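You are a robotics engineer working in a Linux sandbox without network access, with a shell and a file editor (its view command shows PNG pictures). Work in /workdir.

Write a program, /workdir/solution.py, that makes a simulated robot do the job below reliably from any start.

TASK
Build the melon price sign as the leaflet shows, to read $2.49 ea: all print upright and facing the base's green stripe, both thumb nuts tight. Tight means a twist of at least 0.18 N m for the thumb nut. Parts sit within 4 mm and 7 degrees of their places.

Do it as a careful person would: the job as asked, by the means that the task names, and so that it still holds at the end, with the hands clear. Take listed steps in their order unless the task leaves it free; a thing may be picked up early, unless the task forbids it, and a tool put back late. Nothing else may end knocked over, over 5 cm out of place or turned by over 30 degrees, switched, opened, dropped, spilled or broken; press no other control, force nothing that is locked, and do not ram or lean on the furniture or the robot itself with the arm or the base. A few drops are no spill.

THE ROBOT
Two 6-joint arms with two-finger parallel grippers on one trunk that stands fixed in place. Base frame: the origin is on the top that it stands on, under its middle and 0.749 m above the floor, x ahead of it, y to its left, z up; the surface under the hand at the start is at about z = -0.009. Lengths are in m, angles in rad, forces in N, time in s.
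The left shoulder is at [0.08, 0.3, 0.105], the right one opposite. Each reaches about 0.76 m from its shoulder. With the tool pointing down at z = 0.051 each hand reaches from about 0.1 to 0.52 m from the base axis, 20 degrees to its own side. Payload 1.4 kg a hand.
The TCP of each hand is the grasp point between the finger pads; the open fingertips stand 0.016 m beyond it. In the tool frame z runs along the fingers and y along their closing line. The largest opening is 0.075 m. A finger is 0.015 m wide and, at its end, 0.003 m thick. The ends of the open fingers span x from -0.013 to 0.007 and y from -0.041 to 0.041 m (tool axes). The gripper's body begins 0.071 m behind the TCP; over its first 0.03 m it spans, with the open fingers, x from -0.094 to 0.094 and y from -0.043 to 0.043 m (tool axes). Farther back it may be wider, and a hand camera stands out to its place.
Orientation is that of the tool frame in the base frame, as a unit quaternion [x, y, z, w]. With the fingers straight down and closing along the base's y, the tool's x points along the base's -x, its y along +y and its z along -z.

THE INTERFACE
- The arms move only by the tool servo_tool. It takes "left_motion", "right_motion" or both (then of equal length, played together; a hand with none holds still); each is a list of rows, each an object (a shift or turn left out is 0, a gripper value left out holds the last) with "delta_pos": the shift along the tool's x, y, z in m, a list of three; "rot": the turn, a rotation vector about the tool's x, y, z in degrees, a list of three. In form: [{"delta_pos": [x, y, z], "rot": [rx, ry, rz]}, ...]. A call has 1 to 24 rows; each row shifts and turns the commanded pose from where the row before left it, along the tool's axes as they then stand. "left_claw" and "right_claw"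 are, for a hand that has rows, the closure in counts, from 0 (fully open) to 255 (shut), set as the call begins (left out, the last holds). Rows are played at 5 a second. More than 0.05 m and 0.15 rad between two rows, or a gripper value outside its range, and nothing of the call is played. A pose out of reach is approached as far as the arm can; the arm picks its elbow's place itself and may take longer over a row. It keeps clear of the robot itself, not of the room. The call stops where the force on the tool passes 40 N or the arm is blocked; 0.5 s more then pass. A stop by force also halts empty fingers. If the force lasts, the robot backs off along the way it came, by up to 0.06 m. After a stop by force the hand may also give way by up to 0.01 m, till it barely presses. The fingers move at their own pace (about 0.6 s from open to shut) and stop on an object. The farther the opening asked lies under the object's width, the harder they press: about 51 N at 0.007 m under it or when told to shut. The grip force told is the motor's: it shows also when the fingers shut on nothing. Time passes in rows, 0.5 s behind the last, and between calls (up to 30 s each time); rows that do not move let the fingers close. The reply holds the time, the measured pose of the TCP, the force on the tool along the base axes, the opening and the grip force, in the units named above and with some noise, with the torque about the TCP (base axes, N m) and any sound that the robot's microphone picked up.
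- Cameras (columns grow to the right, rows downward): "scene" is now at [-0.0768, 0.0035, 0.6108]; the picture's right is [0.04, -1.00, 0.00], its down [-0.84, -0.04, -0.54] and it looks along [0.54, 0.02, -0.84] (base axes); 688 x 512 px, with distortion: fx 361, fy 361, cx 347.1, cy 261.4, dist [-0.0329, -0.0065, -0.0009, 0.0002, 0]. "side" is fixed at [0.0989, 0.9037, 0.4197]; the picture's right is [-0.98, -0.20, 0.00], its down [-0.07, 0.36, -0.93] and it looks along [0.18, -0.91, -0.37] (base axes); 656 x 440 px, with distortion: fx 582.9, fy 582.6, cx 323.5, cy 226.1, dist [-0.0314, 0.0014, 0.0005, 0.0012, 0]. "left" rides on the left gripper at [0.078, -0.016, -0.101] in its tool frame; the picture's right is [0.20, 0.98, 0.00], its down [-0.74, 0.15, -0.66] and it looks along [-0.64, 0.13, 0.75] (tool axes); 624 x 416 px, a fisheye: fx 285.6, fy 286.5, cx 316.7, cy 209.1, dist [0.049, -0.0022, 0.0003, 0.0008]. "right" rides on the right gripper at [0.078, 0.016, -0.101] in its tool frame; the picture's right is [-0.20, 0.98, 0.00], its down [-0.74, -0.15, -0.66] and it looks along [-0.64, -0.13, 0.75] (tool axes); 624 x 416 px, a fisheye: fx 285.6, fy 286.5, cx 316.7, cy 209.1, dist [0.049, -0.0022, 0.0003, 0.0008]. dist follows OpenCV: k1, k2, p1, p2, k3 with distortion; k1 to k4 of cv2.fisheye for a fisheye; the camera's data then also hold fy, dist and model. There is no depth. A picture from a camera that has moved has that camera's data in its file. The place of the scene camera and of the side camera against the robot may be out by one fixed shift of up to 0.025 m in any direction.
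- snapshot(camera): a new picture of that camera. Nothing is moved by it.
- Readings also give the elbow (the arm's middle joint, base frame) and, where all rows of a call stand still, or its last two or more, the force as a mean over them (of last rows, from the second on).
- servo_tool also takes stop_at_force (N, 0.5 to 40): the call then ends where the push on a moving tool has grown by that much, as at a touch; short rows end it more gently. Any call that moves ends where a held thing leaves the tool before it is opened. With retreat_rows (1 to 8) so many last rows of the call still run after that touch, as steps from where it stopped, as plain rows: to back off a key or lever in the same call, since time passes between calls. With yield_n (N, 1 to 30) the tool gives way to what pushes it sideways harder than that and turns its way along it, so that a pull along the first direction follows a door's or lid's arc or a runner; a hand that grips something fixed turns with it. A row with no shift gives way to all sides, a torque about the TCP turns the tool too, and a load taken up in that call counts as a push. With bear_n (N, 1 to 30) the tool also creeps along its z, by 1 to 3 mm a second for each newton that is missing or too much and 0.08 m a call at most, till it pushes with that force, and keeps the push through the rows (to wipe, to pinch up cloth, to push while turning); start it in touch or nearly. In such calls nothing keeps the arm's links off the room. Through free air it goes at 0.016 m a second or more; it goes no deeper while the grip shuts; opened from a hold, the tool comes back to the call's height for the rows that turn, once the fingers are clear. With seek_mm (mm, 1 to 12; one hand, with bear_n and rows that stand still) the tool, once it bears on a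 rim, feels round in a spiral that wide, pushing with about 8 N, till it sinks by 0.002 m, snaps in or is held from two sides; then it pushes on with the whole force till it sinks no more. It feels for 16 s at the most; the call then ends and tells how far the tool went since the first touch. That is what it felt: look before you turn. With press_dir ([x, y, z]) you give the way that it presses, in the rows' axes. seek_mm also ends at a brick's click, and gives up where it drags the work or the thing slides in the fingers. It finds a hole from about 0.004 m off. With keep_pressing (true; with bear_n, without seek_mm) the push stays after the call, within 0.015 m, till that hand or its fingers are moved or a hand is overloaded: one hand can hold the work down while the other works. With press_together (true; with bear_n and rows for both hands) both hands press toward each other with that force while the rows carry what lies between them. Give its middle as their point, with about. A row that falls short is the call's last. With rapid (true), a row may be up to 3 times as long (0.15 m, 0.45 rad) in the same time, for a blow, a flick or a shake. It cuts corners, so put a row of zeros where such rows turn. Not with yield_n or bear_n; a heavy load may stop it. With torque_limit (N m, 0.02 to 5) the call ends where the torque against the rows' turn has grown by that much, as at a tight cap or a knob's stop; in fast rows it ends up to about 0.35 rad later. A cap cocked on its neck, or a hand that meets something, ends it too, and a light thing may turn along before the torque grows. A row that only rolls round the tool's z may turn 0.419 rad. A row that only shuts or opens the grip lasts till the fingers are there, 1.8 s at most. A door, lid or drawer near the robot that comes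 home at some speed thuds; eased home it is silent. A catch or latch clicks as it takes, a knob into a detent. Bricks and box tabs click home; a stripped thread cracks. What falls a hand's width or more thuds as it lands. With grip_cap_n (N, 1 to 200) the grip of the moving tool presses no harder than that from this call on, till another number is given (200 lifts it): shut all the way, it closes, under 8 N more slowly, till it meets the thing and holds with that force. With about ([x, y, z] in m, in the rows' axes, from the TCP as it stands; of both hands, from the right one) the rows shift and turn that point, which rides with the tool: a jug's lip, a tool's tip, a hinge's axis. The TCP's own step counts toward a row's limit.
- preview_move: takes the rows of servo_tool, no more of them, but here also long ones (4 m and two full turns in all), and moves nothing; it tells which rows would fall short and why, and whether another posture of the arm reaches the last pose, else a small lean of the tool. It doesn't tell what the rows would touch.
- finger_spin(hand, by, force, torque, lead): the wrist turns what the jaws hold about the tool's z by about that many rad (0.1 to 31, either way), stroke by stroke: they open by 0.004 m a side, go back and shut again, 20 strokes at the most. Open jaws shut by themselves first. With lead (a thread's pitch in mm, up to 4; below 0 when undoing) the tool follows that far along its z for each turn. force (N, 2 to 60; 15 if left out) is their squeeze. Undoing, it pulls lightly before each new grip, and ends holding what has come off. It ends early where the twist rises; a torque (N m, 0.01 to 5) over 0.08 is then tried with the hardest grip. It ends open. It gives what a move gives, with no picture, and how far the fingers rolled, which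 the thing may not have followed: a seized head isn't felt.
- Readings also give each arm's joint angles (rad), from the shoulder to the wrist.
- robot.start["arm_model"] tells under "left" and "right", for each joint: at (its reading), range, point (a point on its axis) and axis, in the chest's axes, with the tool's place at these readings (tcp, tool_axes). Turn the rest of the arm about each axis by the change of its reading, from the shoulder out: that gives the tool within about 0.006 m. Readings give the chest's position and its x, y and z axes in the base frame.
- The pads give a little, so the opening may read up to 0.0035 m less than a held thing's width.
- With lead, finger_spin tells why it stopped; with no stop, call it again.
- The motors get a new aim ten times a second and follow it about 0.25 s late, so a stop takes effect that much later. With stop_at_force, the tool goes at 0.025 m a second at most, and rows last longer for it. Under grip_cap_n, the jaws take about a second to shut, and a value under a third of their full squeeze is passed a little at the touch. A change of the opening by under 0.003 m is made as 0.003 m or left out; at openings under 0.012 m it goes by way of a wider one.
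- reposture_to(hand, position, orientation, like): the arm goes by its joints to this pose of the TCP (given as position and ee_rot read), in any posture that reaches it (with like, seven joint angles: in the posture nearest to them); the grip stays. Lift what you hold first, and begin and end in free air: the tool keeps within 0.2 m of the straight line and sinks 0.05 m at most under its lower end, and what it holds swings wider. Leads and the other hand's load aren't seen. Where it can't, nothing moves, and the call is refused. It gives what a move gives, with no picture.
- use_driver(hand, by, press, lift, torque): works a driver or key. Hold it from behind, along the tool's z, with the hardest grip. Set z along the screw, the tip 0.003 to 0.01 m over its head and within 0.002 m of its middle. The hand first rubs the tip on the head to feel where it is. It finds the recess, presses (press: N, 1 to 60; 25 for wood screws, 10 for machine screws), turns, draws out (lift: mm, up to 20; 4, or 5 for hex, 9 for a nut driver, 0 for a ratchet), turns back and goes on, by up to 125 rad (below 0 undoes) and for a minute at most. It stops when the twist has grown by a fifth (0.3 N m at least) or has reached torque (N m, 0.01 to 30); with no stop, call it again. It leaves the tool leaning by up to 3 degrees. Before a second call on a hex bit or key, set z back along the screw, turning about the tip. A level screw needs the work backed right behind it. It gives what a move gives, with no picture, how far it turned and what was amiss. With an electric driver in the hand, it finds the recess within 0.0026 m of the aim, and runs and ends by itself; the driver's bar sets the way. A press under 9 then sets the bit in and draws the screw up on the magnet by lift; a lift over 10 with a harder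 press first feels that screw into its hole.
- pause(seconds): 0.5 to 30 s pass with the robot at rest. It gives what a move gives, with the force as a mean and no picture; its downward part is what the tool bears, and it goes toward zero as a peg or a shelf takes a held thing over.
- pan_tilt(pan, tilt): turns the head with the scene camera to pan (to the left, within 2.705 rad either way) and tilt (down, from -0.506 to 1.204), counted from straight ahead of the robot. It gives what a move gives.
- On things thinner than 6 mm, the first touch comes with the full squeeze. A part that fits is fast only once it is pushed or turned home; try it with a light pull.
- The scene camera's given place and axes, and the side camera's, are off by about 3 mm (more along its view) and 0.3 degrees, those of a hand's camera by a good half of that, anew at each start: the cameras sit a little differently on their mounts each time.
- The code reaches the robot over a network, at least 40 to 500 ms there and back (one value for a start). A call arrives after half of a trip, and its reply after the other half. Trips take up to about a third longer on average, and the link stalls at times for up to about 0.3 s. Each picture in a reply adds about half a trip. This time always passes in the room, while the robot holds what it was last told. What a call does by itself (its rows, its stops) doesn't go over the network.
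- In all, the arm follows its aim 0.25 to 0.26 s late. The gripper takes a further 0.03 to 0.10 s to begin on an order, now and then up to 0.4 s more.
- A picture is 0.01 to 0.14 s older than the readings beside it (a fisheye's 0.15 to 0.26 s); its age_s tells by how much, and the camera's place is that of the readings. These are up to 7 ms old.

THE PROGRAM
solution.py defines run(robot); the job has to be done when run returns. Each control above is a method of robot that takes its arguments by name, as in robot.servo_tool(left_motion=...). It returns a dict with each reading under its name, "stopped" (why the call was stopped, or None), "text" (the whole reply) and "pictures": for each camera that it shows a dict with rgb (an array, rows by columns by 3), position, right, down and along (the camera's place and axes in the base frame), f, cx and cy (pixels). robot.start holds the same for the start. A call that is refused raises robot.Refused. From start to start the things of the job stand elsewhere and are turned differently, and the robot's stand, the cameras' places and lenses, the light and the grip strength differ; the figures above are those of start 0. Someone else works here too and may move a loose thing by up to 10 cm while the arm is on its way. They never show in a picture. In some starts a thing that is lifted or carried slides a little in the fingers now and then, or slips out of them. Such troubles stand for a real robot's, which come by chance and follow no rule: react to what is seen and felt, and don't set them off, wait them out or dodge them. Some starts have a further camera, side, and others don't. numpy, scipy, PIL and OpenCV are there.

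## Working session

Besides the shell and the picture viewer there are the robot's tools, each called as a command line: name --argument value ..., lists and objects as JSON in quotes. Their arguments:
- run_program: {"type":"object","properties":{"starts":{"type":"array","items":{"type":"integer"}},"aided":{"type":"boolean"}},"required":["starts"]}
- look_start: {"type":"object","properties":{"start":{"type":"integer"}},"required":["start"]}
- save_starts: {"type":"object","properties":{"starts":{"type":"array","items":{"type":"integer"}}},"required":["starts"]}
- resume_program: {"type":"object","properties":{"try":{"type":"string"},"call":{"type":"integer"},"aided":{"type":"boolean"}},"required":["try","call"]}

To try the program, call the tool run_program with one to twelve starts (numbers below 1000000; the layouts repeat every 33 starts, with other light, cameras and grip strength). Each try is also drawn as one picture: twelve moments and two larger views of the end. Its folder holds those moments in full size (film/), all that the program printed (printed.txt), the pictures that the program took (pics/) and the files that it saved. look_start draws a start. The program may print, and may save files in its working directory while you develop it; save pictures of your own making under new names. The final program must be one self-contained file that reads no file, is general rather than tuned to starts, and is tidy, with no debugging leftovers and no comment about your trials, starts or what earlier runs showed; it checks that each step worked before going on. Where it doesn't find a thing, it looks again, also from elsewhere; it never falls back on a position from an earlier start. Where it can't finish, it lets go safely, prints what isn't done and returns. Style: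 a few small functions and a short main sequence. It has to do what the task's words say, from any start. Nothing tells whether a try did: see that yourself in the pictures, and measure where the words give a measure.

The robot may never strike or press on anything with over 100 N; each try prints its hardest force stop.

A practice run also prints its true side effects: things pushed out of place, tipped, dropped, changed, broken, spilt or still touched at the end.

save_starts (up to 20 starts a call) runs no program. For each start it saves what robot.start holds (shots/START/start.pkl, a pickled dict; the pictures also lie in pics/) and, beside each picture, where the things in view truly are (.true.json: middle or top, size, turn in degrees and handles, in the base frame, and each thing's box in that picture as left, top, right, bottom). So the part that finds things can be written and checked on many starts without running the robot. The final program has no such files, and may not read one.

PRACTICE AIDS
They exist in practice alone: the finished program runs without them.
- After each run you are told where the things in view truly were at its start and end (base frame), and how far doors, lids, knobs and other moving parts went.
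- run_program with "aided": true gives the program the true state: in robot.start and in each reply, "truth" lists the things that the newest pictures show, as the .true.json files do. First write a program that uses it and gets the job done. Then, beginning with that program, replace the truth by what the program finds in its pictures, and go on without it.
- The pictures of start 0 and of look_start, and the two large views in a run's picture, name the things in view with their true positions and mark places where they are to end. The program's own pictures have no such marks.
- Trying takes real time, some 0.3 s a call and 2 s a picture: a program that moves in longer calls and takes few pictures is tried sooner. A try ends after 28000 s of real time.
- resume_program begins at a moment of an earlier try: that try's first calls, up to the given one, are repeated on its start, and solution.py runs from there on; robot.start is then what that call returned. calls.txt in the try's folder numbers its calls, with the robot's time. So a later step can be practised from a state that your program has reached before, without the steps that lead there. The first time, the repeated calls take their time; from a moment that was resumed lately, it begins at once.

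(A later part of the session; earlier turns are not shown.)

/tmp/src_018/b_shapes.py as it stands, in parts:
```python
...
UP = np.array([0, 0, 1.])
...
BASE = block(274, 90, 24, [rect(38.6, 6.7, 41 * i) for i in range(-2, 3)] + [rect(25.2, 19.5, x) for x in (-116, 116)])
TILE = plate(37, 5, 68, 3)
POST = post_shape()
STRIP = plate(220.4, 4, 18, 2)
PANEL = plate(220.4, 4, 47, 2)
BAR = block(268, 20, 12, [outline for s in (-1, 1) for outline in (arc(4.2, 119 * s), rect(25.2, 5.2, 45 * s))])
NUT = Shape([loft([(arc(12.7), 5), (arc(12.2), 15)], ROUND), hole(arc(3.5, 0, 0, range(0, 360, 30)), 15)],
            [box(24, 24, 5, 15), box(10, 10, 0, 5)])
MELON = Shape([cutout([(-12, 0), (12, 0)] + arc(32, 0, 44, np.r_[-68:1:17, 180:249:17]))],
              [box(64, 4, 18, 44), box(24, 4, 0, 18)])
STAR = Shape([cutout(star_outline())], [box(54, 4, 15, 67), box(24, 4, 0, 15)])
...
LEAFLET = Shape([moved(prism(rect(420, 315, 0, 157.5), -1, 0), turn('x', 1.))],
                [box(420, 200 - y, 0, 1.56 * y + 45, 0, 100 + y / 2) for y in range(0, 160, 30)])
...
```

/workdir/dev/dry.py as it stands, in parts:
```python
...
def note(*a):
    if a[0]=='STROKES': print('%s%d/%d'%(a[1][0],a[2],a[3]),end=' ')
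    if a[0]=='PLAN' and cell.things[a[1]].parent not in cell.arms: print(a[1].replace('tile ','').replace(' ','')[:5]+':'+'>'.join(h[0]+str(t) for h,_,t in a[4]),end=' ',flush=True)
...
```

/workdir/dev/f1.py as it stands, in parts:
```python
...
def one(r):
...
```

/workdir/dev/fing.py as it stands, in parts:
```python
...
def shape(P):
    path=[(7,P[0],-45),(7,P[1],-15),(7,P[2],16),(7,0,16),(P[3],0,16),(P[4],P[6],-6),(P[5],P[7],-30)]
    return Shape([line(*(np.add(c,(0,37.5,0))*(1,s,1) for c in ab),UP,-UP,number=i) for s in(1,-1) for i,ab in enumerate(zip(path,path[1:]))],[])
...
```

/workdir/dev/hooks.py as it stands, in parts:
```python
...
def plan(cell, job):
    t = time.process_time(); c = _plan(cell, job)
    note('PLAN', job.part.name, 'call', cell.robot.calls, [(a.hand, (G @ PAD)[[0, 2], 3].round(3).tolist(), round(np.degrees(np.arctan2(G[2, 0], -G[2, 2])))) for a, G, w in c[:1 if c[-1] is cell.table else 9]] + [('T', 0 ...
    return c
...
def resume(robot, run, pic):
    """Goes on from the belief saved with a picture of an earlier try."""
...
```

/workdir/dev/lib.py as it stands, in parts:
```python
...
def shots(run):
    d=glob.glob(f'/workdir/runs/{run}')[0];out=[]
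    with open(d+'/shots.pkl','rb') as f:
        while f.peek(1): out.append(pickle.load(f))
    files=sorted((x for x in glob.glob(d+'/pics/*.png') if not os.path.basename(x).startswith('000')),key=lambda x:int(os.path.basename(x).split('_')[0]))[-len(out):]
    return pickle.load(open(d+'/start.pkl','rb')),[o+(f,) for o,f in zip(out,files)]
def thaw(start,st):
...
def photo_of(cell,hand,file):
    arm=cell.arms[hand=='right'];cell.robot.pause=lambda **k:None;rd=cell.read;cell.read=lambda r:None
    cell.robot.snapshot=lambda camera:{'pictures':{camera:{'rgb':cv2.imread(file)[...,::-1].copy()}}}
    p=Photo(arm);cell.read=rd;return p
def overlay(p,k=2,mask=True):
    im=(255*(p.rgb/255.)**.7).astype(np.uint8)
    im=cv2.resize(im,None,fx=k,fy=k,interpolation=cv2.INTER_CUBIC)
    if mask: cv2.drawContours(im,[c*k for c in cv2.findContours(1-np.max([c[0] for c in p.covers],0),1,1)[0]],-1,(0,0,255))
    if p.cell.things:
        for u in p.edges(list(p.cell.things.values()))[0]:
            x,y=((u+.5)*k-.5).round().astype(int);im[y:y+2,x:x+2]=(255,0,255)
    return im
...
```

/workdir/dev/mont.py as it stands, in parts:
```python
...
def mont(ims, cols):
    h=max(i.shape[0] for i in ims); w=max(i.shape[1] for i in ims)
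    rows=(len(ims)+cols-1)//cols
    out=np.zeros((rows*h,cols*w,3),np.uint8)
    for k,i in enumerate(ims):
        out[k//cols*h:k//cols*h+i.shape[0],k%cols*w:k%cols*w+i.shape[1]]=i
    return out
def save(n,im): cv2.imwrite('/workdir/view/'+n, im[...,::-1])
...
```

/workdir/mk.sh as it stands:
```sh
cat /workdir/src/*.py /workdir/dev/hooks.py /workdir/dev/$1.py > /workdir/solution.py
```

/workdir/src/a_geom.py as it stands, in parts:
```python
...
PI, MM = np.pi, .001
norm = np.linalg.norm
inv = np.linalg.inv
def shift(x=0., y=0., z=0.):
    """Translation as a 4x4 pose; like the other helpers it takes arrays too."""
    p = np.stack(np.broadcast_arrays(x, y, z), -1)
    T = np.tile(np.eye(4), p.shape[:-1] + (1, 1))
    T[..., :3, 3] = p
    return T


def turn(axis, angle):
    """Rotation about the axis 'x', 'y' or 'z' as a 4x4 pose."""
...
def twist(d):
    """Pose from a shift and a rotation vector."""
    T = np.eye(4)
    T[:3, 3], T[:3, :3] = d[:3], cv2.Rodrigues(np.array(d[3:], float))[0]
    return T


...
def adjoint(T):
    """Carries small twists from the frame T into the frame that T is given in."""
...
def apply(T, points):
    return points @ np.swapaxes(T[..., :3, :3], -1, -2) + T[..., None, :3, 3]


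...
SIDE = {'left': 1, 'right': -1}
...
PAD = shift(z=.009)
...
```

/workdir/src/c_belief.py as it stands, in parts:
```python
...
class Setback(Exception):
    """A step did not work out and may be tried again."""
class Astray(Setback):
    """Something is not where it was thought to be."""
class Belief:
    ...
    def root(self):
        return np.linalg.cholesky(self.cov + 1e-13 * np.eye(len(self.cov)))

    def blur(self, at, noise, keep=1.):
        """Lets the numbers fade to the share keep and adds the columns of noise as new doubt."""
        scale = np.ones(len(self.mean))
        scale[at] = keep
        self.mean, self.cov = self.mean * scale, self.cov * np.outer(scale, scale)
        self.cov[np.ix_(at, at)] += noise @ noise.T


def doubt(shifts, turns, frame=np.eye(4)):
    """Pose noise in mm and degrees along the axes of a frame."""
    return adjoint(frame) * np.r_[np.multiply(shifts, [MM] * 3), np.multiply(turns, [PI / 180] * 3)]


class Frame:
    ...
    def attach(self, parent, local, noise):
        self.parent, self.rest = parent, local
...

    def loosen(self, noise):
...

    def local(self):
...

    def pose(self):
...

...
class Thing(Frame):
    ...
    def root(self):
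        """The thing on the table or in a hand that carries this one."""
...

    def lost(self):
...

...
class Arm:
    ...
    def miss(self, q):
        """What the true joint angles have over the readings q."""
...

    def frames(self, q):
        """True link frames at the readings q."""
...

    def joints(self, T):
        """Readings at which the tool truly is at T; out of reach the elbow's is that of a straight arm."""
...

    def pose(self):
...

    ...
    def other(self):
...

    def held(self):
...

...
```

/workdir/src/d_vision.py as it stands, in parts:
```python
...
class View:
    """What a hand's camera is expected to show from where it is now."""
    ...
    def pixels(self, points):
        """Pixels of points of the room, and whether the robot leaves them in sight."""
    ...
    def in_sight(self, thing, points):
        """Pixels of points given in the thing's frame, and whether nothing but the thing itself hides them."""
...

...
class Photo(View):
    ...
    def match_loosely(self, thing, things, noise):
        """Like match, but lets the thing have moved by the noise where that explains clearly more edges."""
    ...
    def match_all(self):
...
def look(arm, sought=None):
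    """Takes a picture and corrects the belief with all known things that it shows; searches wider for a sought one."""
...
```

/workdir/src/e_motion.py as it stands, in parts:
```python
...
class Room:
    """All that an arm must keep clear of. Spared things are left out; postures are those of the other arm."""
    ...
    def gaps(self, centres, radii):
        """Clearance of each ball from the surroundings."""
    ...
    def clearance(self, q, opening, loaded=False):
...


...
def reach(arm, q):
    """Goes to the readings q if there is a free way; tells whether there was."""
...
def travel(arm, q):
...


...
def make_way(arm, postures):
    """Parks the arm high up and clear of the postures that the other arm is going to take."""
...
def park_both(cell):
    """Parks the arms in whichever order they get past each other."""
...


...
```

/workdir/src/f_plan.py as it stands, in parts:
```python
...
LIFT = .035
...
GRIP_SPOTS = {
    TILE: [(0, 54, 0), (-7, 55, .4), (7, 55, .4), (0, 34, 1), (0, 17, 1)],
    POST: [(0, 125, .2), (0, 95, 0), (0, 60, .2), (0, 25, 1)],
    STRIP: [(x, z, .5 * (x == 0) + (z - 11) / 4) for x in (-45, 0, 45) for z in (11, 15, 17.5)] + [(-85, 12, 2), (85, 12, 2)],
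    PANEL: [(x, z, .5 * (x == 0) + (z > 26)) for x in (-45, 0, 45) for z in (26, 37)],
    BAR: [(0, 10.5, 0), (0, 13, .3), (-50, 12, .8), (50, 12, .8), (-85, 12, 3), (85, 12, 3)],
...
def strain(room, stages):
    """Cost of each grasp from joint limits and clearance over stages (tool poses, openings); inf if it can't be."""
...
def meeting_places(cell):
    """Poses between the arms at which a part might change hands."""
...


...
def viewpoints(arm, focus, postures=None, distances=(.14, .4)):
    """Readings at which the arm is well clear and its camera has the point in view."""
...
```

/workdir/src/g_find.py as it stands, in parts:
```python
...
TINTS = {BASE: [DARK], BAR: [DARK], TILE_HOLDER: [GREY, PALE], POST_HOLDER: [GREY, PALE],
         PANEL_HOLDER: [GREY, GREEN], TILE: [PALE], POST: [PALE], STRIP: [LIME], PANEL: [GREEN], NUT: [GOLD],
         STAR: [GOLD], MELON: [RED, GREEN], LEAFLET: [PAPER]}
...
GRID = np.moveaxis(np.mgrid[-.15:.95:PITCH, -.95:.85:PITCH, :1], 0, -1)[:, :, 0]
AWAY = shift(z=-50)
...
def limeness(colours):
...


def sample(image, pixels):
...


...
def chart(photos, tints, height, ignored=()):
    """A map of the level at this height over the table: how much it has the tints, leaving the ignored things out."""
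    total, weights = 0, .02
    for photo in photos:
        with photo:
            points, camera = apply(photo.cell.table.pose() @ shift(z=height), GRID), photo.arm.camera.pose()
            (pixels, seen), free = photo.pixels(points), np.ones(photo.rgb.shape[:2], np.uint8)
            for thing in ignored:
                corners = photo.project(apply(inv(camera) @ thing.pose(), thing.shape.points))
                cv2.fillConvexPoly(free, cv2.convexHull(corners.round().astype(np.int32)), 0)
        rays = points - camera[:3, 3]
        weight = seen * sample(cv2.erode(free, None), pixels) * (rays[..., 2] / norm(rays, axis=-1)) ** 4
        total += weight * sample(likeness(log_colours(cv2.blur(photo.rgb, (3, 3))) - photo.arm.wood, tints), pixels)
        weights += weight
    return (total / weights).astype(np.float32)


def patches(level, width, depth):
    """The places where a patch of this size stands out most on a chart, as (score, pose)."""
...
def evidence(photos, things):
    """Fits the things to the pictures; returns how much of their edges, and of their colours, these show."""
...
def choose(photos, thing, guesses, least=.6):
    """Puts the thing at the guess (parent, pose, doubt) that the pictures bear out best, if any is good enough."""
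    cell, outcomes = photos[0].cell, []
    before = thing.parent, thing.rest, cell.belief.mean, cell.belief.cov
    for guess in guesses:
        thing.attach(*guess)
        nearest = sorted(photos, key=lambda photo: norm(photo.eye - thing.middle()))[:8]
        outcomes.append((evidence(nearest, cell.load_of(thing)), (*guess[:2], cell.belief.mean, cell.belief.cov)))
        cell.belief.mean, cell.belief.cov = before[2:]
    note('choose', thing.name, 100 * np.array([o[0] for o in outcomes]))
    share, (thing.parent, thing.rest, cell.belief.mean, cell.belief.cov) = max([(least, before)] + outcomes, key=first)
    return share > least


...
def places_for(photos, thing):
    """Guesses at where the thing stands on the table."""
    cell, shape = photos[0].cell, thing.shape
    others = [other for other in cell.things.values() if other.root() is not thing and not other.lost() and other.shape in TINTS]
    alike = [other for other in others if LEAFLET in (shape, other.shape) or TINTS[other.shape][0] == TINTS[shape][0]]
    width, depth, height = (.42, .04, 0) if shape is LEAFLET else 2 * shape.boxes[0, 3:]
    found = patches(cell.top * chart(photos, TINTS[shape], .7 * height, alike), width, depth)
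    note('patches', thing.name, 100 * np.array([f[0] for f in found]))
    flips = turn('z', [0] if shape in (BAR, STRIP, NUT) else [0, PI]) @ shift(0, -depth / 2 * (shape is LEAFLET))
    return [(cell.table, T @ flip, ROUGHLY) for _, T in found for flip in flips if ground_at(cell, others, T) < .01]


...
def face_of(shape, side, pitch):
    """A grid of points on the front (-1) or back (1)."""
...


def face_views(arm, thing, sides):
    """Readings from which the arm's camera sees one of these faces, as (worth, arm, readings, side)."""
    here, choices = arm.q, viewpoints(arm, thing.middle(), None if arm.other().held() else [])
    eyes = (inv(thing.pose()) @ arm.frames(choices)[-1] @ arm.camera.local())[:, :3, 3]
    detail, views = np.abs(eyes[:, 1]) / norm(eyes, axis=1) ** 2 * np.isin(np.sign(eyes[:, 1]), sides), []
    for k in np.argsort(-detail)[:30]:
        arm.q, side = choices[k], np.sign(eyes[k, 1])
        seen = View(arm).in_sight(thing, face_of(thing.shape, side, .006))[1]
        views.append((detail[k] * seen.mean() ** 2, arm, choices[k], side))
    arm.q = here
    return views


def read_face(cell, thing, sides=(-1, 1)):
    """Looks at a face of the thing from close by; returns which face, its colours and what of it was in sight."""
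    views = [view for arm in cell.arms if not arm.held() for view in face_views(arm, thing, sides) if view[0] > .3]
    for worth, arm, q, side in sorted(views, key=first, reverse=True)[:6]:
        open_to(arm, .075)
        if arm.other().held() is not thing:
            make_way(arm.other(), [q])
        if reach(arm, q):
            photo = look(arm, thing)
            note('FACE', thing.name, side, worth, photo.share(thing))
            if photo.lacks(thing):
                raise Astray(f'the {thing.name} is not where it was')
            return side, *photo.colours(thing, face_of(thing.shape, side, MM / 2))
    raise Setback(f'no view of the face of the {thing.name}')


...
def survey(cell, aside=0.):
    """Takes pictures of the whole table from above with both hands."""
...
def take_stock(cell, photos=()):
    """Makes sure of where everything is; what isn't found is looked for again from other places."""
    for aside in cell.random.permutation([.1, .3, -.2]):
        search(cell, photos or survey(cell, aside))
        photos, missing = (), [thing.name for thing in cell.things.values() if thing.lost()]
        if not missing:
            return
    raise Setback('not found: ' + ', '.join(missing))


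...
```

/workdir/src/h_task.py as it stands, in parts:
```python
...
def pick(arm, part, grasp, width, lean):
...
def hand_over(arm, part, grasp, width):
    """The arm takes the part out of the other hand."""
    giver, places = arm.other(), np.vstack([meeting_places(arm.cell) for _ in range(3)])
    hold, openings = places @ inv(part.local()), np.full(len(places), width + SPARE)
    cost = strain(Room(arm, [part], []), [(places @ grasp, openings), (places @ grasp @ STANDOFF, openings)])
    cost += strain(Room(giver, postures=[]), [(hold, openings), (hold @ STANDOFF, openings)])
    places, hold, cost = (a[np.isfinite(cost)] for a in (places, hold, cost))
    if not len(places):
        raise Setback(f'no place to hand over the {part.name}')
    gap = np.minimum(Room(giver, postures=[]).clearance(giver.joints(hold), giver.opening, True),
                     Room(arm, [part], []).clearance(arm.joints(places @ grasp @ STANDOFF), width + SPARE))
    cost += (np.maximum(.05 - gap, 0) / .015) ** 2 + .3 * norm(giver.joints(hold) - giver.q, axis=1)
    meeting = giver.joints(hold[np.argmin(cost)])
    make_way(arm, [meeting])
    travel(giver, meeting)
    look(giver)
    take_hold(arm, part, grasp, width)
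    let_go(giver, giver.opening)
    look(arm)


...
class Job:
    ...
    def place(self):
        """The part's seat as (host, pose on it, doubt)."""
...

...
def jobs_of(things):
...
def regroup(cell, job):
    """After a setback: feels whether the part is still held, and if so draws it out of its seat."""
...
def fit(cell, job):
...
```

```bash
cd /workdir; cat > dev/m4.py <<'E'
def run(robot):
    cell = resume(robot, '019_start107', 193); job = [j for j in jobs_of(cell.things) if j.part.name == 'origin strip'][0]
    GRIP_SPOTS[STRIP] = [(-101, 7, 0), (101, 7, 0)]
    (arm, grasp, width), *rest = plan(cell, job)
    def show(tag):
        r = cell.robot.snapshot(camera='right'); t = [t for t in r['truth'] if t['name'] in ('origin strip',)]
        print(tag, (arm.pose() @ PAD)[:3, 3] * 1000, [(np.array(x['centre']) * 1000) for x in t], arm.opening, (inv(job.part.local()) @ PAD)[:3, 3] * 1000)
    try:
        pick(arm, job.part, grasp, width, job.lean); show('up')
        park_both(cell); look(arm); show('park')
    except Setback as e: print(e); show('x')
E
bash mk.sh m4
```

```text
(no output)
```

resume_program --try "019_start107" --call 682 --aided true

```text
start 107: the program crashed; ended at 854 s after 1 calls; force stops 0; side effects: none; picture: runs/022_start107/film.png
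truly, at the start (base frame, m): sign base middle [0.257, -0.149, 0.006], turned -87.0 degrees; nine tile middle [0.222, 0.219, 0.034], turned -91.0 degrees; dollar tile middle [0.221, 0.165, 0.034], turned -91.0 degrees; two tile middle [0.219, 0.057, 0.034], turned -91.0 degrees; each tile middle [0.291, 0.164, 0.066], turned -91.0 degrees; four tile middle [0.29, 0.11, 0.066], turned -91.0 degrees; grooved post middle [0.384, 0.15, 0.082], turned -89.0 degrees; grooved post middle [0.385, 0.09, 0.082], turned -89.0 degrees; origin strip middle [0.23, -0.484, 0.011], turned -127.0 degrees; name panel middle [0.27, -0.514, 0.022], turned -127.0 degrees; cross bar middle [0.406, -0.38, 0.0], turned -87.0 degrees; melon topper middle [0.388, -0.062, 0.031], turned -89.0 degrees; star topper middle [0.386, 0.02, 0.043], turned -89.0 degrees; thumb nut middle [0.375, -0.147, 0.002], turned 75.0 degrees; thumb nut middle [0.118, -0.124, 0.002], turned -83.0 degrees; five tile middle [0.292, 0.218, 0.066], turned -91.0 degrees
truly, at the end (base frame, m): sign base middle [0.207, -0.211, 0.006], turned -83.0 degrees; nine tile middle [0.213, -0.252, 0.04], turned -83.0 degrees; dollar tile middle [0.197, -0.13, 0.04], turned -83.0 degrees; two tile middle [0.202, -0.17, 0.04], turned -83.0 degrees; each tile middle [0.216, -0.293, 0.04], turned -83.0 degrees; four tile middle [0.207, -0.211, 0.04], turned -83.0 degrees; grooved post middle [0.193, -0.096, 0.082], turned -83.0 degrees; grooved post middle [0.22, -0.326, 0.082], turned 97.0 degrees; origin strip middle [0.23, -0.484, 0.011], turned -127.0 degrees; name panel middle [0.27, -0.514, 0.022], turned -127.0 degrees; cross bar middle [0.406, -0.38, 0.0], turned -87.0 degrees; melon topper middle [0.387, -0.063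, 0.031], turned -89.0 degrees; star topper middle [0.386, 0.019, 0.043], turned -89.0 degrees; thumb nut middle [0.375, -0.147, 0.002], turned 75.0 degrees; thumb nut middle [0.118, -0.124, 0.002], turned -83.0 degrees; panel holder middle [0.25, -0.499, 0.001], turned -127.0 degrees
Traceback (most recent call last):
  File "solution.py", line 1994, in run
    (arm, grasp, width), *rest = plan(cell, job)
                                 ~~~~^^^^^^^^^^^
  File "solution.py", line 1956, in plan
    t = time.process_time(); c = _plan(cell, job)
                                 ~~~~~^^^^^^^^^^^
  File "solution.py", line 1120, in plan
    raise Setback(f'no grasp for the {part.name}')
<run_path>.Setback: no grasp for the origin strip
```

```bash
cd /workdir/dev; cat > slid.py <<'E'
from lib import *
for d in sorted(glob.glob('/workdir/runs/'+sys.argv[1])):
    run=os.path.basename(d);start,S=shots(run);seq=collections.defaultdict(list)
    for n,(h,st,tr,f) in enumerate(S):
        for name,s,p,rest,at in st['things']:
            if p in SIDE and s!='NUT':
                v=[np.r_[G[[0,2],3]*1000,np.degrees(np.arctan2(G[2,0],-G[2,2]))] for G in (inv(rest@twist(st['mean'][at]))@PAD,inv(rest)@PAD)];seq[name,p,rest.tobytes()].append(v[0]-v[1])
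    print(run[1:3],run[-3:],*['%s%s'%(k[0].replace('tile ','')[:2],str(np.round(v[min(6,len(v)-1)]).astype(int).tolist()).replace(' ','')) for k,v in seq.items()])
E
python3 slid.py "019_*"
```

```text
19 101 $[0,0,0] 2.[0,0,0] 4[0,0,0] 9[0,0,0] ea[0,0,0] po[-1,0,0] po[0,0,-8]
19 102 $[0,0,0] 2.[0,-1,0] 4[0,2,1] 9[1,0,0] ea[1,1,1] po[6,-1,-1] po[0,-1,1] po[0,0,1] po[0,-1,0] or[-1,0,0] na[0,1,0] cr[0,0,0] me[0,0,-2] me[-3,0,-2] me[0,1,0] st[1,-1,4] st[-2,0,-359] st[2,-2,6]
19 103 $[1,0,-1] 2.[1,1,-1] 4[1,0,-1] 9[0,0,0] ea[-1,-1,0] ea[1,-1,0] ea[0,0,0] po[-1,0,0] po[0,0,0] or[0,2,0] na[0,0,-1] cr[0,0,0] me[1,-2,0] me[1,1,-1] me[-1,-1,-1] st[1,2,1] st[0,1,-2] st[-1,-4,3]
19 104 $[0,0,0] 2.[0,-1,-1] 4[1,0,0] 9[0,0,0] ea[0,0,0] po[0,0,0] po[1,0,0] or[0,0,0] na[-10,33,3] cr[1,0,0] me[0,0,1] st[-1,-2,-1]
19 105 $[0,-1,0] 2.[0,0,0] 2.[1,1,-1] 2.[0,0,0] 4[0,-1,0] 9[-1,1,0] ea[0,3,-1] po[-1,-2,-4]
19 106 $[0,0,0] 2.[0,-3,1] 4[0,-1,0] 9[0,-1,0] ea[-1,0,0] po[0,-1,0] po[0,-1,0] po[0,1,-1] po[0,0,0] or[-6,0,0] or[-3,-2,0] or[1,2,0] na[-1,-1,0] cr[-1,0,0] me[-1,0,0] st[0,0,1]
19 107 $[-1,0,0] 2.[0,0,0] 4[0,0,0] 9[0,0,0] ea[-2,-1,-1] po[0,2,1] po[0,0,0] or[0,0,0]
19 108 $[0,0,0] 2.[-1,-1,0] 4[0,-1,0] 9[-1,-2,0] ea[0,0,0] po[1,0,0] po[0,-1,0] or[0,-1,0] na[0,0,0] cr[0,0,0] me[-1,-2,3] st[0,-2,5]
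19 109 $[0,0,0] 2.[0,0,0] 2.[1,2,0] 2.[-1,-1,1] 4[0,2,0] 4[0,-3,0] 4[1,1,1] 9[0,1,-1] ea[0,3,1] po[0,4,0] po[-1,-3,0] po[4,0,4] po[0,0,0] or[1,0,0] na[-1,0,0] cr[0,0,0] me[-1,-5,1] me[-2,5,-3] me[-1,-3,-1] st[2,-2,-1] st[-2,0,-1] st[2,0,-3]
19 114 $[0,0,-1] 2.[0,-1,0] 4[-1,0,0] 9[0,-1,0] ea[-1,-1,0] po[0,0,0] po[-1,2,0] po[0,-1,-2] po[0,2,-2] or[0,0,0] or[-4,-2,0] na[-1,-1,0] cr[0,0,0]
```

```bash
cd /workdir/dev; cat > faces.py <<'E'
from lib import *
# best front and back views of each printed part in a run
run=sys.argv[1];start,S=shots(run);best={}
for n,(h,st,tr,f) in enumerate(S):
    if n<17 or n%2: continue
    cell=thaw(start,st);v=View(cell.arms[h=='right'])
    for name in ['tile $','tile 2.','tile 4','tile 9','tile ea','origin strip','name panel','melon topper','star topper']:
        t=cell.things[name];e=apply(inv(t.pose()),v.eye)[0];side=np.sign(e[1]);d=abs(e[1])/norm(e)**2
        if d>best.get((name,side),(1,))[0]:
            w=d*v.in_sight(t,face_of(t.shape,side,.006))[1].mean()**4
            if w>best.get((name,side),(0,))[0]: best[name,side]=(w,n)
can=np.zeros((420,1300,3),np.uint8);x={-1:0,1:0}
for (name,side),(w,n) in sorted(best.items()):
    h,st,tr,f=S[n];cell=thaw(start,st);p=photo_of(cell,h,f).match_all();t=cell.things[name]
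    im=sample(p.rgb,p.in_sight(t,face_of(t.shape,side,MM/1.5))[0]).astype(np.uint8);y=int(side>0)*130;can[y:y+im.shape[0],x[side]:x[side]+im.shape[1]]=im;x[side]+=im.shape[1]+6
save('g.png',can[:240])
E
python3 faces.py 019_start103; python3 - <<'E'
import cv2,glob,numpy as np
a=cv2.imread('/workdir/view/g.png');b=[cv2.imread(sorted(glob.glob(f'/workdir/runs/019_start{r}/film/*.png'))[11]) for r in (114,104)]
cv2.imwrite('/workdir/view/g.png',np.vstack([a[:,:1280],np.hstack(b)]))
E
```

```text
(no output)
```

View /workdir/view/g.png

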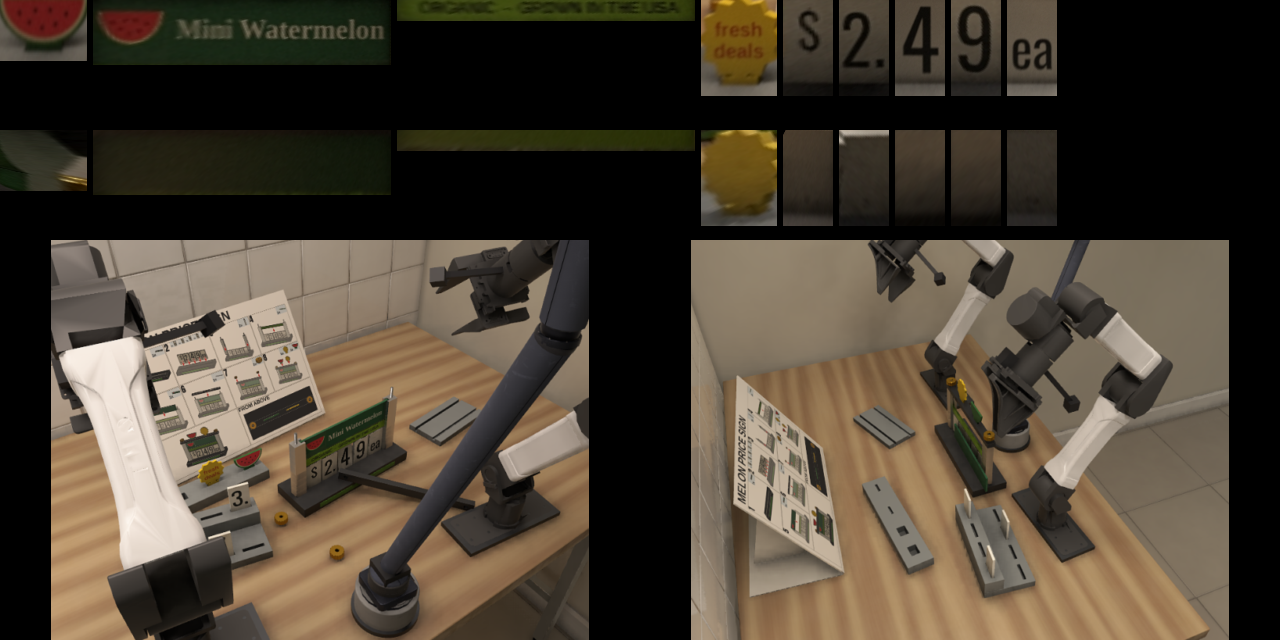

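```bash
cd /workdir; cp -r src /tmp/src_019; ./ed <<'E'
@@ c span
        self.cell, self.name, self.shape, self.homes, self.unread =
==
        cell.things[name] = self
==
        self.cell, self.name, self.shape = cell, name, shape
        self.homes, self.fallen, self.unread = [], False, (-1, 1) * (shape is BASE)
@@ c sub
    def slide(self, mm, degrees):
==
    def reverse(self, axis):
        """Takes the thing to be turned by half a turn about its middle."""
        T = shift(z=self.shape.size[2] / 2) @ turn(axis, PI) @ shift(z=-self.shape.size[2] / 2)
        self.attach(self.parent, self.local() @ T, adjoint(T) @ self.belief.root()[self.at])

    def drift(self, mm, degrees, pose=None, askew=False):
        """Doubt about a thing that may have been pushed along the table, or may even lie askew."""
        size, middle = self.shape.size, shift(z=self.shape.size[2] / 2)
        if askew:
            return doubt(.7 * mm, np.degrees(mm * MM / np.sqrt(size @ size - size ** 2)), middle)
        middle[:3, :3] = (self.pose() if pose is None else pose)[:3, :3].T
        return doubt([mm, mm, 0], [0, 0, max(degrees, mm * self.fallen * .06 / size.max())], middle)

    def slide(self, mm, degrees):
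@@ c sub
    def load_of(self, thing):
==
    def solids(self, spared):
        """Boxes of the table, the arms' foot plates and all things but the spared ones."""
        return ([(self.table.pose() @ shift(z=-.1), np.array([2, 2, .1]))]
                + [(arm.foot @ shift(z=-.008), np.array([.04, .1, .01])) for arm in self.arms]
                + [solid for thing in self.things.values() if thing not in spared for solid in thing.solids()])

    def load_of(self, thing):
@@ e span
        self.arm, self.load, cell = arm
==
        self.poses, self.halves
==
        self.arm, self.load = arm, arm.held()
        solids = arm.cell.solids([self.load, *spared])
@@ d sub
        self.expected, self.found = collections.Counter(), collections.Counter()

==
        self.expected, self.found, self.surprise = collections.Counter(), collections.Counter(), 0

@@ d sub
        share = np.average(trust > .5, weights=worth)
==
        share, self.surprise = np.average(trust > .5, weights=worth), z @ z
@@ d sub
            missing = (1 - share) * count + loose * (.07 * count + 1.5)
==
            missing = (1 - share) * count + loose * (.07 * count + 1.5) + .3 * self.surprise
@@ d sub
                thing.loosen(doubt([.2, .2, 0], [0, 0, .03]))
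                self.match_loosely(thing, self.cell.load_of(thing), doubt([4, 4, 0], [0, 0, 2]))
==
                thing.loosen(thing.drift(.2, .03))
                self.match_loosely(thing, self.cell.load_of(thing), thing.drift(4, 2, askew=thing.fallen))
@@ d sub
doubt([12, 12, 0], [0, 0, 3]))
==
sought.root().drift(12, 3))
@@ g sub
ROUGHLY = doubt([5, 5, 0], [0, 0, 2])

==
FLAT = turn('x', -PI / 2)
RESTS = {STRIP: [np.eye(4), FLAT], POST: FLAT @ turn('z', np.arange(4) * PI / 2),
         BAR: turn('x', np.arange(4) * PI / 2), NUT: turn('x', np.arange(3) * PI / 2)}

@@ g sub
def chart(photos, tints, height, ignored=()):
    """A map of the level at this height over the table: how much it has the tints, leaving the ignored things out."""
==
def chart(photos, tints, height, ignored=(), unknown=0.):
    """A map of the level at this height over the table: how much it has the tints; the ignored things count as unknown."""
@@ g sub
    total, weights = 0, .02
==
    total, weights = .02 * unknown, .02
@@ g sub
returns how much of their edges, and of their colours, these show."""
==
returns the share of their edges and colours that is there, and how much was expected."""
@@ g sub
    return (found / expected).mean(0) @ [.8, .2]
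==
    return (found / expected).mean(0) @ [.8, .2], expected[:, 0].sum()
@@ g span
def choose(photos
==
def first(items)
==
def choose(photos, thing, guesses, detail=0.):
    """Puts the thing at the guess (parent, pose, doubt) that the pictures bear out best, if any is good enough.

    With detail, a guess gains by explaining more edges than the others."""
    cell, belief = thing.cell, thing.belief
    before = thing.parent, thing.rest, belief.mean, belief.cov
    outcomes, room = [(0, before)], Room(cell.arms[0], cell.load_of(thing), [])
    for guess in guesses:
        thing.attach(*guess)
        share, count = evidence(sorted(photos, key=lambda photo: norm(photo.eye - thing.middle()))[:8], cell.load_of(thing))
        housed = guess[0] is not cell.table
        if share > .6 and (housed or room.gaps(thing.middle()[None], 0)[0] > 0):
            outcomes.append((share + .04 * housed + detail * np.log(count), (*guess[:2], belief.mean, belief.cov)))
        belief.mean, belief.cov = before[2:]
    note('choose', thing.name, len(guesses), 100 * np.sort([o[0] for o in outcomes])[::-1][:6])
    thing.parent, thing.rest, belief.mean, belief.cov = max(outcomes, key=first)[1]


@@ g span
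def ground_at(cell
==
def find_table(
==
def ground_at(thing, places):
    """Heights over the table of the low things at these places, other than this one."""
    cell, tops = thing.cell, []
    for T, half in cell.solids(cell.load_of(thing)):
        x, y, z = (inv(T) @ cell.table.pose() @ places)[..., :3, 3].T
        tops.append((half[2] - z) * ((abs(x) < half[0]) & (abs(y) < half[1]) & (half[2] - z < .06)))
    return np.max(tops, 0)


def leanings(thing, place, width, depth):
    """Poses in which a slab may lean on what is under it at this place, along or across."""
    steps, slopes, found = np.linspace(-.5, .5, 25), np.linspace(-.8, .8, 161), []
    for axis, size, spots in (('y', width, shift(steps * width)), ('x', depth, shift(0, -steps * depth))):
        lifts = (ground_at(thing, place @ spots) + np.outer(slopes, steps * size)).max(1)
        k = np.argmin(lifts)
        found += [shift(z=lifts[k]) @ place @ turn(axis, np.arctan(slopes[k]))] * bool(abs(slopes[k]) > .005)
    return found


def charted(photos, thing, height):
    """The chart of the thing's tints, without the known things that look like it."""
    shape, others = thing.shape, [other for other in thing.cell.things.values() if other.root() is not thing]
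    alike = [other for other in others if other.shape in TINTS and not other.lost()
             and (LEAFLET in (shape, other.shape) or TINTS[other.shape][0] == TINTS[shape][0])]
    return thing.cell.top * chart(photos, TINTS[shape], height, alike, .35 * thing.fallen)


def standing_places(photos, thing):
    """Guesses at where the thing stands on the table."""
    shape = thing.shape
    width, depth, height = (.42, .04, 0) if shape is LEAFLET else 2 * shape.boxes[0, 3:]
    flips = turn('z', [0] if shape in (BAR, STRIP, NUT) else [0, PI]) @ shift(0, -depth / 2 * (shape is LEAFLET))
    places = [T @ flip for _, T in patches(charted(photos, thing, .7 * height), width, depth)
              for flip in flips if ground_at(thing, T) < .012]
    return [(thing.cell.table, T, thing.drift(5, 2, T)) for T in places if shape is not BASE or T[:, 0] @ thing.local()[:, 0] > 0]


def fallen_places(photos, thing):
    """Guesses at where the part lies, on whichever side, on the table or on something else."""
    levels, guesses = [charted(photos, thing, height) for height in (.005, .016, .028)], []
    boxes, table = thing.shape.boxes, thing.cell.table
    for rest in RESTS.get(thing.shape, [FLAT]):
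        corners = apply(rest, np.r_[boxes[:, :3] - boxes[:, 3:], boxes[:, :3] + boxes[:, 3:]])
        width, depth, _ = np.ptp(corners, axis=0)
        poses = shift(*-corners.min(0) - [width / 2, depth / 2, 0]) @ rest
        poses = turn('z', [0, PI] if thing.shape in (POST, NUT, MELON, STAR) else [0]) @ poses
        for _, T in sorted((patch for level in levels for patch in patches(level, width, depth)), key=first)[-5:]:
            for askew, ground in enumerate([shift(z=ground_at(thing, T)) @ T] + leanings(thing, T, width, depth)):
                guesses += [(table, pose, thing.drift(5, 2, pose, askew)) for pose in ground @ poses]
    return guesses


@@ g span
def face_of(shape
==
def face_views(
==
# A zone (x, z, half width, half height) of each front that bears print, where the same front upside down bears little.
PRINT_ZONES = {BASE: (0, 12, 60, 10), TILE: (0, 56, 12, 5), 'tile ea': (0, 22, 12, 3), STRIP: (27, 9, 7, 5),
               PANEL: (-75, 27, 10, 6), MELON: (0, 32, 12, 6), STAR: (0, 40, 15, 12)}


def zones_of(thing, side):
    """A grid on the print zone of the front (-1) or back (1), followed by one on the zone turned upside down."""
    (x, z, *half), (_, depth, height) = np.multiply(PRINT_ZONES.get(thing.name, PRINT_ZONES[thing.shape]), MM), thing.shape.size
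    v, u = np.mgrid[-1:1:10j, -1:1:30j]
    zone = np.stack([-side * (x + u * half[0]), 0 * u + side * depth / 2, z + v * half[1]], -1)
    return np.r_[zone, zone * [-1, 1, -1] + height * UP]


@@ g sub
def face_views(arm, thing, sides):
    """Readings from which the arm's camera sees one of these faces,
==
def face_views(arm, thing):
    """Readings from which the arm's camera sees an unread face,
@@ g sub
np.isin(np.sign(eyes[:, 1]), sides), []
==
np.isin(np.sign(eyes[:, 1]), thing.unread), []
@@ g sub
face_of(thing.shape, side, .006))[1]
        views.append((detail[k] * seen.mean() ** 2,
==
zones_of(thing, side))[1]
        views.append((detail[k] * seen.mean() ** 3,
@@ g span
def read_face(cell
==
    for worth, arm, q, side in
==
def read_face(cell, thing):
    """Looks at an unread face from close by; returns which face, and how much print there is in its two zones."""
    views = [view for arm in cell.arms if not arm.held() for view in face_views(arm, thing) if view[0] > .3]
@@ g span
            return side, *photo.colours(thing, face_of
==
# ---------------------------------------------------------------- surveying
==
            colours, seen = photo.colours(thing, zones_of(thing, side))
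            return side, [amount_of_print(thing.shape, *zone) for zone in zip(np.split(colours, 2), np.split(seen, 2))]
    raise Setback(f'no view of the face of the {thing.name}')


def amount_of_print(shape, colours, seen):
    """Over 1 where the zone is printed: with the green stripe, a red melon or lettering."""
    if shape is BASE:
        marks = (limeness(colours) > .3) / .1
    elif shape in (PANEL, MELON):
        marks = (colours[..., 0] > .25) / .3
    else:
        marks = np.abs(colours[..., 2] - cv2.blur(colours[..., 2], (15, 1))) / .035
    return marks[seen].sum() / (seen.sum() + 1)


def find_front(cell, thing):
    """Tells by the print which way round the thing is. Top and foot of a fallen plate are told by its front only."""
    side, (upright, upside_down) = read_face(cell, thing)
    note('ink', upright, upside_down)
    printed, reversible = max(upright, upside_down) > 1, thing.fallen and thing.shape in (TILE, STRIP, PANEL)
    if printed != (side < 0):
        thing.reverse('z')
    if printed and reversible and upside_down > upright:
        thing.reverse('y')
    thing.unread = (-1,) * (reversible and not printed)


@@ g span
def search(cell, photos):
==
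def explore(cell)
==
def close_ups(cell, point):
    """Up to four pictures of a place from close by, from different sides."""
    photos = []
    for arm in [arm for arm in cell.arms if not arm.held()]:
        choices = viewpoints(arm, point, distances=(.16, .3))
        eyes = (arm.frames(choices)[-1] @ arm.camera.local())[:, :3, 3]
        for _ in range(2 * bool(len(choices))):
            apart = np.min([norm(eyes - photo.eye, axis=1) for photo in photos] + [0 * eyes[:, 0] + .15], 0)
            if reach(arm, choices[np.argmax(apart * (eyes - point)[:, 2] / norm(eyes - point, axis=1) ** 2)]):
                photos.append(look(arm))
        make_way(arm, [arm.other().q])
    return photos


def search(photos, thing):
    """Looks for the thing in the pictures; tells whether it is there, else it stays where it was thought to be."""
    cell, last = thing.cell, thing.local()
    stay = [(cell.table, last, thing.drift(5, 2))] * (not thing.lost())
    thing.attach(cell.table, AWAY @ last, doubt(0, 0))
    choose(photos, thing, stay + thing.homes + (fallen_places if thing.fallen else standing_places)(photos, thing))
    if thing.lost():
        thing.attach(cell.table, last, thing.drift(5, 2, last))
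        return False
    if thing.fallen and thing.parent is cell.table:
        spot, photos = thing.middle(), photos + close_ups(cell, thing.middle())
        guesses = [(cell.table, thing.local(), thing.drift(2, 1))] + thing.homes + fallen_places(photos, thing)
        choose(photos, thing, [g for g in guesses if norm((g[0].pose() @ g[1])[:3, 3] - spot) < .12], detail=.25)
    if thing.shape in PRINT_ZONES and (thing.fallen or thing.shape is STRIP):
        thing.unread = (-1, 1) * (thing.parent is cell.table or thing.shape is STRIP)
    thing.fallen &= thing.parent is cell.table
    return True


def take_stock(cell, needed, photos=()):
    """Makes sure of where everything is; needed things that aren't found are looked for again from other places."""
    missing = [thing for thing in cell.things.values() if thing.parent is cell.table and thing.shape in TINTS]
    for aside in cell.random.permutation([.1, .3, -.2]):
        photos = photos or survey(cell, aside)
        missing = [thing for thing in sorted(missing, key=lambda thing: thing.fallen) if not search(photos, thing)]
        photos, names = (), [thing.name for thing in needed if thing.root() in missing]
        if not names:
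            return
    raise Astray('not found: ' + ', '.join(names))


@@ g sub
    take_stock(cell, photos)
==
    take_stock(cell, list(cell.things.values()), photos)
@@ h span
def hand_over(arm
==
    giver, places
==
def hold_out(arm, part):
    """Holds the part between the arms with its front toward the other hand's side."""
    places = np.vstack([meeting_places(arm.cell) for _ in range(3)])
    tools, room = places @ inv(part.local()), Room(arm, postures=[])
    cost = strain(room, [(tools, np.full(len(tools), arm.opening))]) + places[:, :3, 1] @ [-1, -2 * SIDE[arm.hand], 2]
    q = arm.joints(tools[np.argsort(cost)[:40]])
    q = q[np.argmax(np.minimum(room.clearance(q, arm.opening, True), .04))]
    make_way(arm.other(), [q])
    travel(arm, q)


def hand_over(arm, part, grasp, width):
    """The arm takes the part out of the other hand."""
@@ h sub
    for _ in range(8):
        (arm, *grip), *rest = plan(cell, job)
==
    for _ in range(8):
        while job.part.unread and job.part.parent in cell.arms:
            hold_out(job.part.parent, job.part)
            find_front(cell, job.part)
        (arm, *grip), *rest = plan(cell, job)
@@ h sub
        while job.part.unread and job.part.parent in cell.arms:
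==
        if job.part.unread and job.part.parent in cell.arms:
@@ h sub
            find_front(cell, job.part)
        (arm
==
            find_front(cell, job.part)
            continue
        (arm
@@ h sub
    job.part.homes, job.turn = job.part.homes[:1] + [job.place()], 0
==
    job.part.homes, job.part.fallen, job.turn = job.part.homes[:1] + [job.place()], True, 0
@@ h sub
        if thing.unread:
            find_front(cell, thing)
==
        if len(thing.unread) > 1:
            find_front(cell, thing)
@@ h span
                regroup(cell, job)
==
            return fit(cell, job)
==
                regroup(cell, job)
                park_both(cell)
                job.part.fallen |= isinstance(trouble, Astray) and attempt > 1
                if isinstance(trouble, Astray) or attempt % 3 == 0 or job.part.lost():
                    take_stock(cell, [cell.things['base'], job.part])
@@ h sub
a.parent, a.rest, a.at, a.homes, b.parent, b.rest, b.at, b.homes = b.parent, b.rest, b.at, b.homes, a.parent, a.rest, a.at, a.homes
==
a.__dict__, b.__dict__ = b.__dict__, a.__dict__
        a.name, b.name = b.name, a.name
@@ h sub
        if job.miss()[2] < .003 - job.depth:
            return True
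==
        if job.miss()[2] < .003 - job.depth:
            return job.miss()[2] > -.008 - job.depth
@@ f sub
    STRIP: [(x, z, .5 * (x == 0) + (z - 11) / 4) for x in (-45, 0, 45) for z in (11, 15, 17.5)] + [(-85, 12, 2), (85, 12, 2)],
==
    STRIP: [(x, z, .5 * (x == 0) + (z - 8) / 4) for x in (-45, 0, 45) for z in (8, 11, 15)] + [(-85, 12, 2), (85, 12, 2)],
@@ f sub
    BAR: [(0, 10.5, 0), (0, 13, .3), (-50, 12, .8), (50, 12, .8), (-85, 12, 3), (85, 12, 3)],
    NUT: [(0, 11, 0), (0, 13, .2)],
==
    BAR: [(0, 9, 0), (-50, 9, .8), (50, 9, .8), (-85, 9, 3), (85, 9, 3), (-50, 3, 2), (50, 3, 2)],
    NUT: [(0, 10, 0)],
@@ f sub
for y in (-.0065, 0, .0065)])
==
for y in (-.006, 0, .006)])
@@ f sub
np.array([0, .022 if part.shape is POST else .015, LIFT])
==
np.array([.003, .022 if part.shape is POST else .015, LIFT])
@@ f sub
    choices = choices[eyes[:, 2] > .3 * norm(eyes, axis=1)][:60]
==
    eyes /= norm(eyes, axis=1)[:, None]
    edge_on = (np.abs(eyes @ things[0].pose()[:3, 1]) < .35) & (things[0].shape.size[0] > .1)
    choices = choices[(eyes[:, 2] > .3) & (~edge_on | (np.sum(~edge_on & (eyes[:, 2] > .3)) < 3))][:60]
E
grep -n "ROUGHLY\|face_of\|is_front" src/*.py dev/dry.py; sed -n '/^def survey_of/,$p' dev/lib.py; cat dev/f1.py
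```

```text
def survey_of(run):
    """A fresh cell with the survey pictures of a run."""
    start,S=shots(run);cell=Cell(Fake(start));P=[]
    for k,(h,st,tr,f) in enumerate(S[:16]):
        for a,d in zip(cell.arms,st['arms']): a.__dict__.update(d)
        P.append(photo_of(cell,h,f))
        if k<2: rd=cell.read;cell.read=lambda r:None;calibrate_camera(P.pop().arm);cell.read=rd
    return cell,P,S
from lib import *
import lib
_h=open('/workdir/dev/hooks.py').read();exec(_h[_h.index('def from_truth'):_h.index('def begin')])
np.set_printoptions(precision=0)
def one(r):
    L=[];lib.note=lambda *a:a[0]=='choose' and len(a[2]) and L.append(a[1][:2]+':'+','.join('%d'%x for x in sorted(a[2])[::-1][::2 if a[1][:2] in 'ba or cr nu' else 1][:2]))
    cell,P,S=survey_of(r);t=time.time();align_cameras(P);[measure_wood(a,P) for a in cell.arms];o=find_table(P);list_kit(cell);search(cell,P);raise_walls(cell,*o)
    cell.robot.start['truth']=truth(int(r.split('start')[1])%33);c2=Cell(cell.robot);from_truth(c2);E=[(cell.things['base'].middle()-c2.things['base'].middle())[:2]*1000]
    for n,x in c2.things.items():
        d=untwist(inv(x.pose())@cell.things[n].pose());a=abs(np.degrees(d[5]));a=min(a,180-a) if x.shape in(BASE,BAR,STRIP) else a
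        if x.shape is NUT: d=min((cell.things[k].middle()-x.middle() for k in('nut 1','nut 2')),key=norm);a=0
        if x.shape in(TILE,POST,STAR,MELON,PANEL): continue
        if norm(d[:3])>.012 or a>3 or getattr(x.parent,'name','')!=getattr(cell.things[n].parent,'name',''): E.append((n,d[:3]*1000,round(a)))
    if os.environ.get('SHOW'):
        ims=[]
        for i in eval(os.environ['SHOW']):
            with P[i]: ims.append(overlay(P[i],1)[::-1,::-1])
        save('g.png',mont(ims,2))
    return '%s %ds %s wall %s ERR %s'%(r,time.time()-t,' '.join(L),np.r_[untwist(cell.things['back wall'].pose())[[0,5]]*[1000,57.3],cell.things['side wall'].pose()[1,3]*1000],E)
from multiprocessing import Pool
runs=[os.path.basename(r) for a in sys.argv[1:] for r in sorted(glob.glob('/workdir/runs/'+a))]
for s in Pool(2).imap(one,runs): print(s,flush=True)
```

```bash
cd /workdir/dev; sed -i "s/search(cell,P);raise/[search(P,x) for x in list(cell.things.values()) if x.parent is cell.table];raise/; s/a\[0\]=='choose' and len(a\[2\]) and L.append.*/a[0]=='choose' and L.append(a[1][:2]+':%d'%a[3][0])/" f1.py
cat > f2.py <<'E'
from lib import *
import lib
np.set_printoptions(precision=0)
# f2.py run:thing:truthname:afterpic  -> search for a fallen thing in the next survey
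def one(a):
    run,name,n0=a.split(':');start,S=shots(run);n0=int(n0)
    sv=lambda k:abs(S[k][1]['arms'][S[k][0]=='right']['q'][1:4]-[-.3,1.45,1.48]).max()<.08
    while not(sv(n0) and sv(n0+1)): n0+=1
    n1=n0
    while n1<len(S) and sv(n1) and n1<n0+14: n1+=1
    cell=thaw(start,S[n0][1]);P=[];cell.top=np.uint8((GRID[...,0]>-.05)&(GRID[...,0]<.7))
    for h,st,tr,f in S[n0:n1]:
        for x,d in zip(cell.arms,st['arms']): x.__dict__.update(d)
        P.append(photo_of(cell,h,f))
    L=[];lib.note=lambda *a:a[0]=='choose' and L.append(a[2:]);lib.close_ups=lambda *a:[]
    t=cell.things[name];t.attach(cell.table,AWAY,doubt(0,0));t.fallen=True;t0=time.time();ok=search(P,t)
    p=min(P,key=lambda p:norm(p.eye-t.middle())-.002*p.expected[t])
    with p: u=p.pixels(t.middle()[None])[0][0]*2;im=cv2.getRectSubPix(overlay(p,2,False),(440,360),tuple(map(float,u)))[::-1,::-1]
    print(a,n1-n0,ok,'%ds'%(time.time()-t0),L,t.middle()*1000,t.pose()[2,:3]*100,flush=True);return im
from multiprocessing import Pool
save('g.png',mont(Pool(2).map(one,sys.argv[1:],1),4))
E
python3 f2.py "019_start107:origin strip:217" "019_start114:cross bar:335" "019_start101:tile ea:160" "019_start105:tile $:200"; python3 f1.py "019_start10[1379]"
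```

```text
019_start107:origin strip:217 14 True 26s [(7, array([95., 95., 94., 78., 75., 75.])), (8, array([207., 207., 206., 206., 180., 180.]))] [ 226. -470.    9.] [  -0. -100.   -0.]
019_start101:tile ea:160 14 False 6s [(5, array([0]))] [     0.     -0. -49972.] [  0.  -0. 100.]
019_start105:tile $:200 14 False 6s [(5, array([0]))] [     0.     -0. -49973.] [  0.  -0. 100.]
019_start114:cross bar:335 14 True 53s [(34, array([94., 94., 93., 93.,  0.])), (15, array([207., 207., 207., 207., 206.,   0.]))] [ 155. -201.    8.] [   1. -100.  -10.]
019_start101 41s ba:90 ti:82 po:74 pa:86 le:89 or:94 cr:86 nu:93 nu:91 wall [ 809.  -85. -917.] ERR [array([-1.,  2.])]
019_start103 40s ba:92 ti:82 po:81 pa:87 le:89 or:90 cr:83 nu:88 nu:82 wall [ 770.  -84. -900.] ERR [array([-4., -3.])]
019_start107 34s ba:92 ti:83 po:84 pa:91 le:89 or:95 cr:92 nu:91 nu:88 wall [ 770.  -92. -840.] ERR [array([-3., -2.])]
019_start109 37s ba:89 ti:80 po:81 pa:91 le:87 or:94 cr:92 nu:88 nu:86 wall [ 796.  -89. -773.] ERR [array([-1.,  1.])]
```

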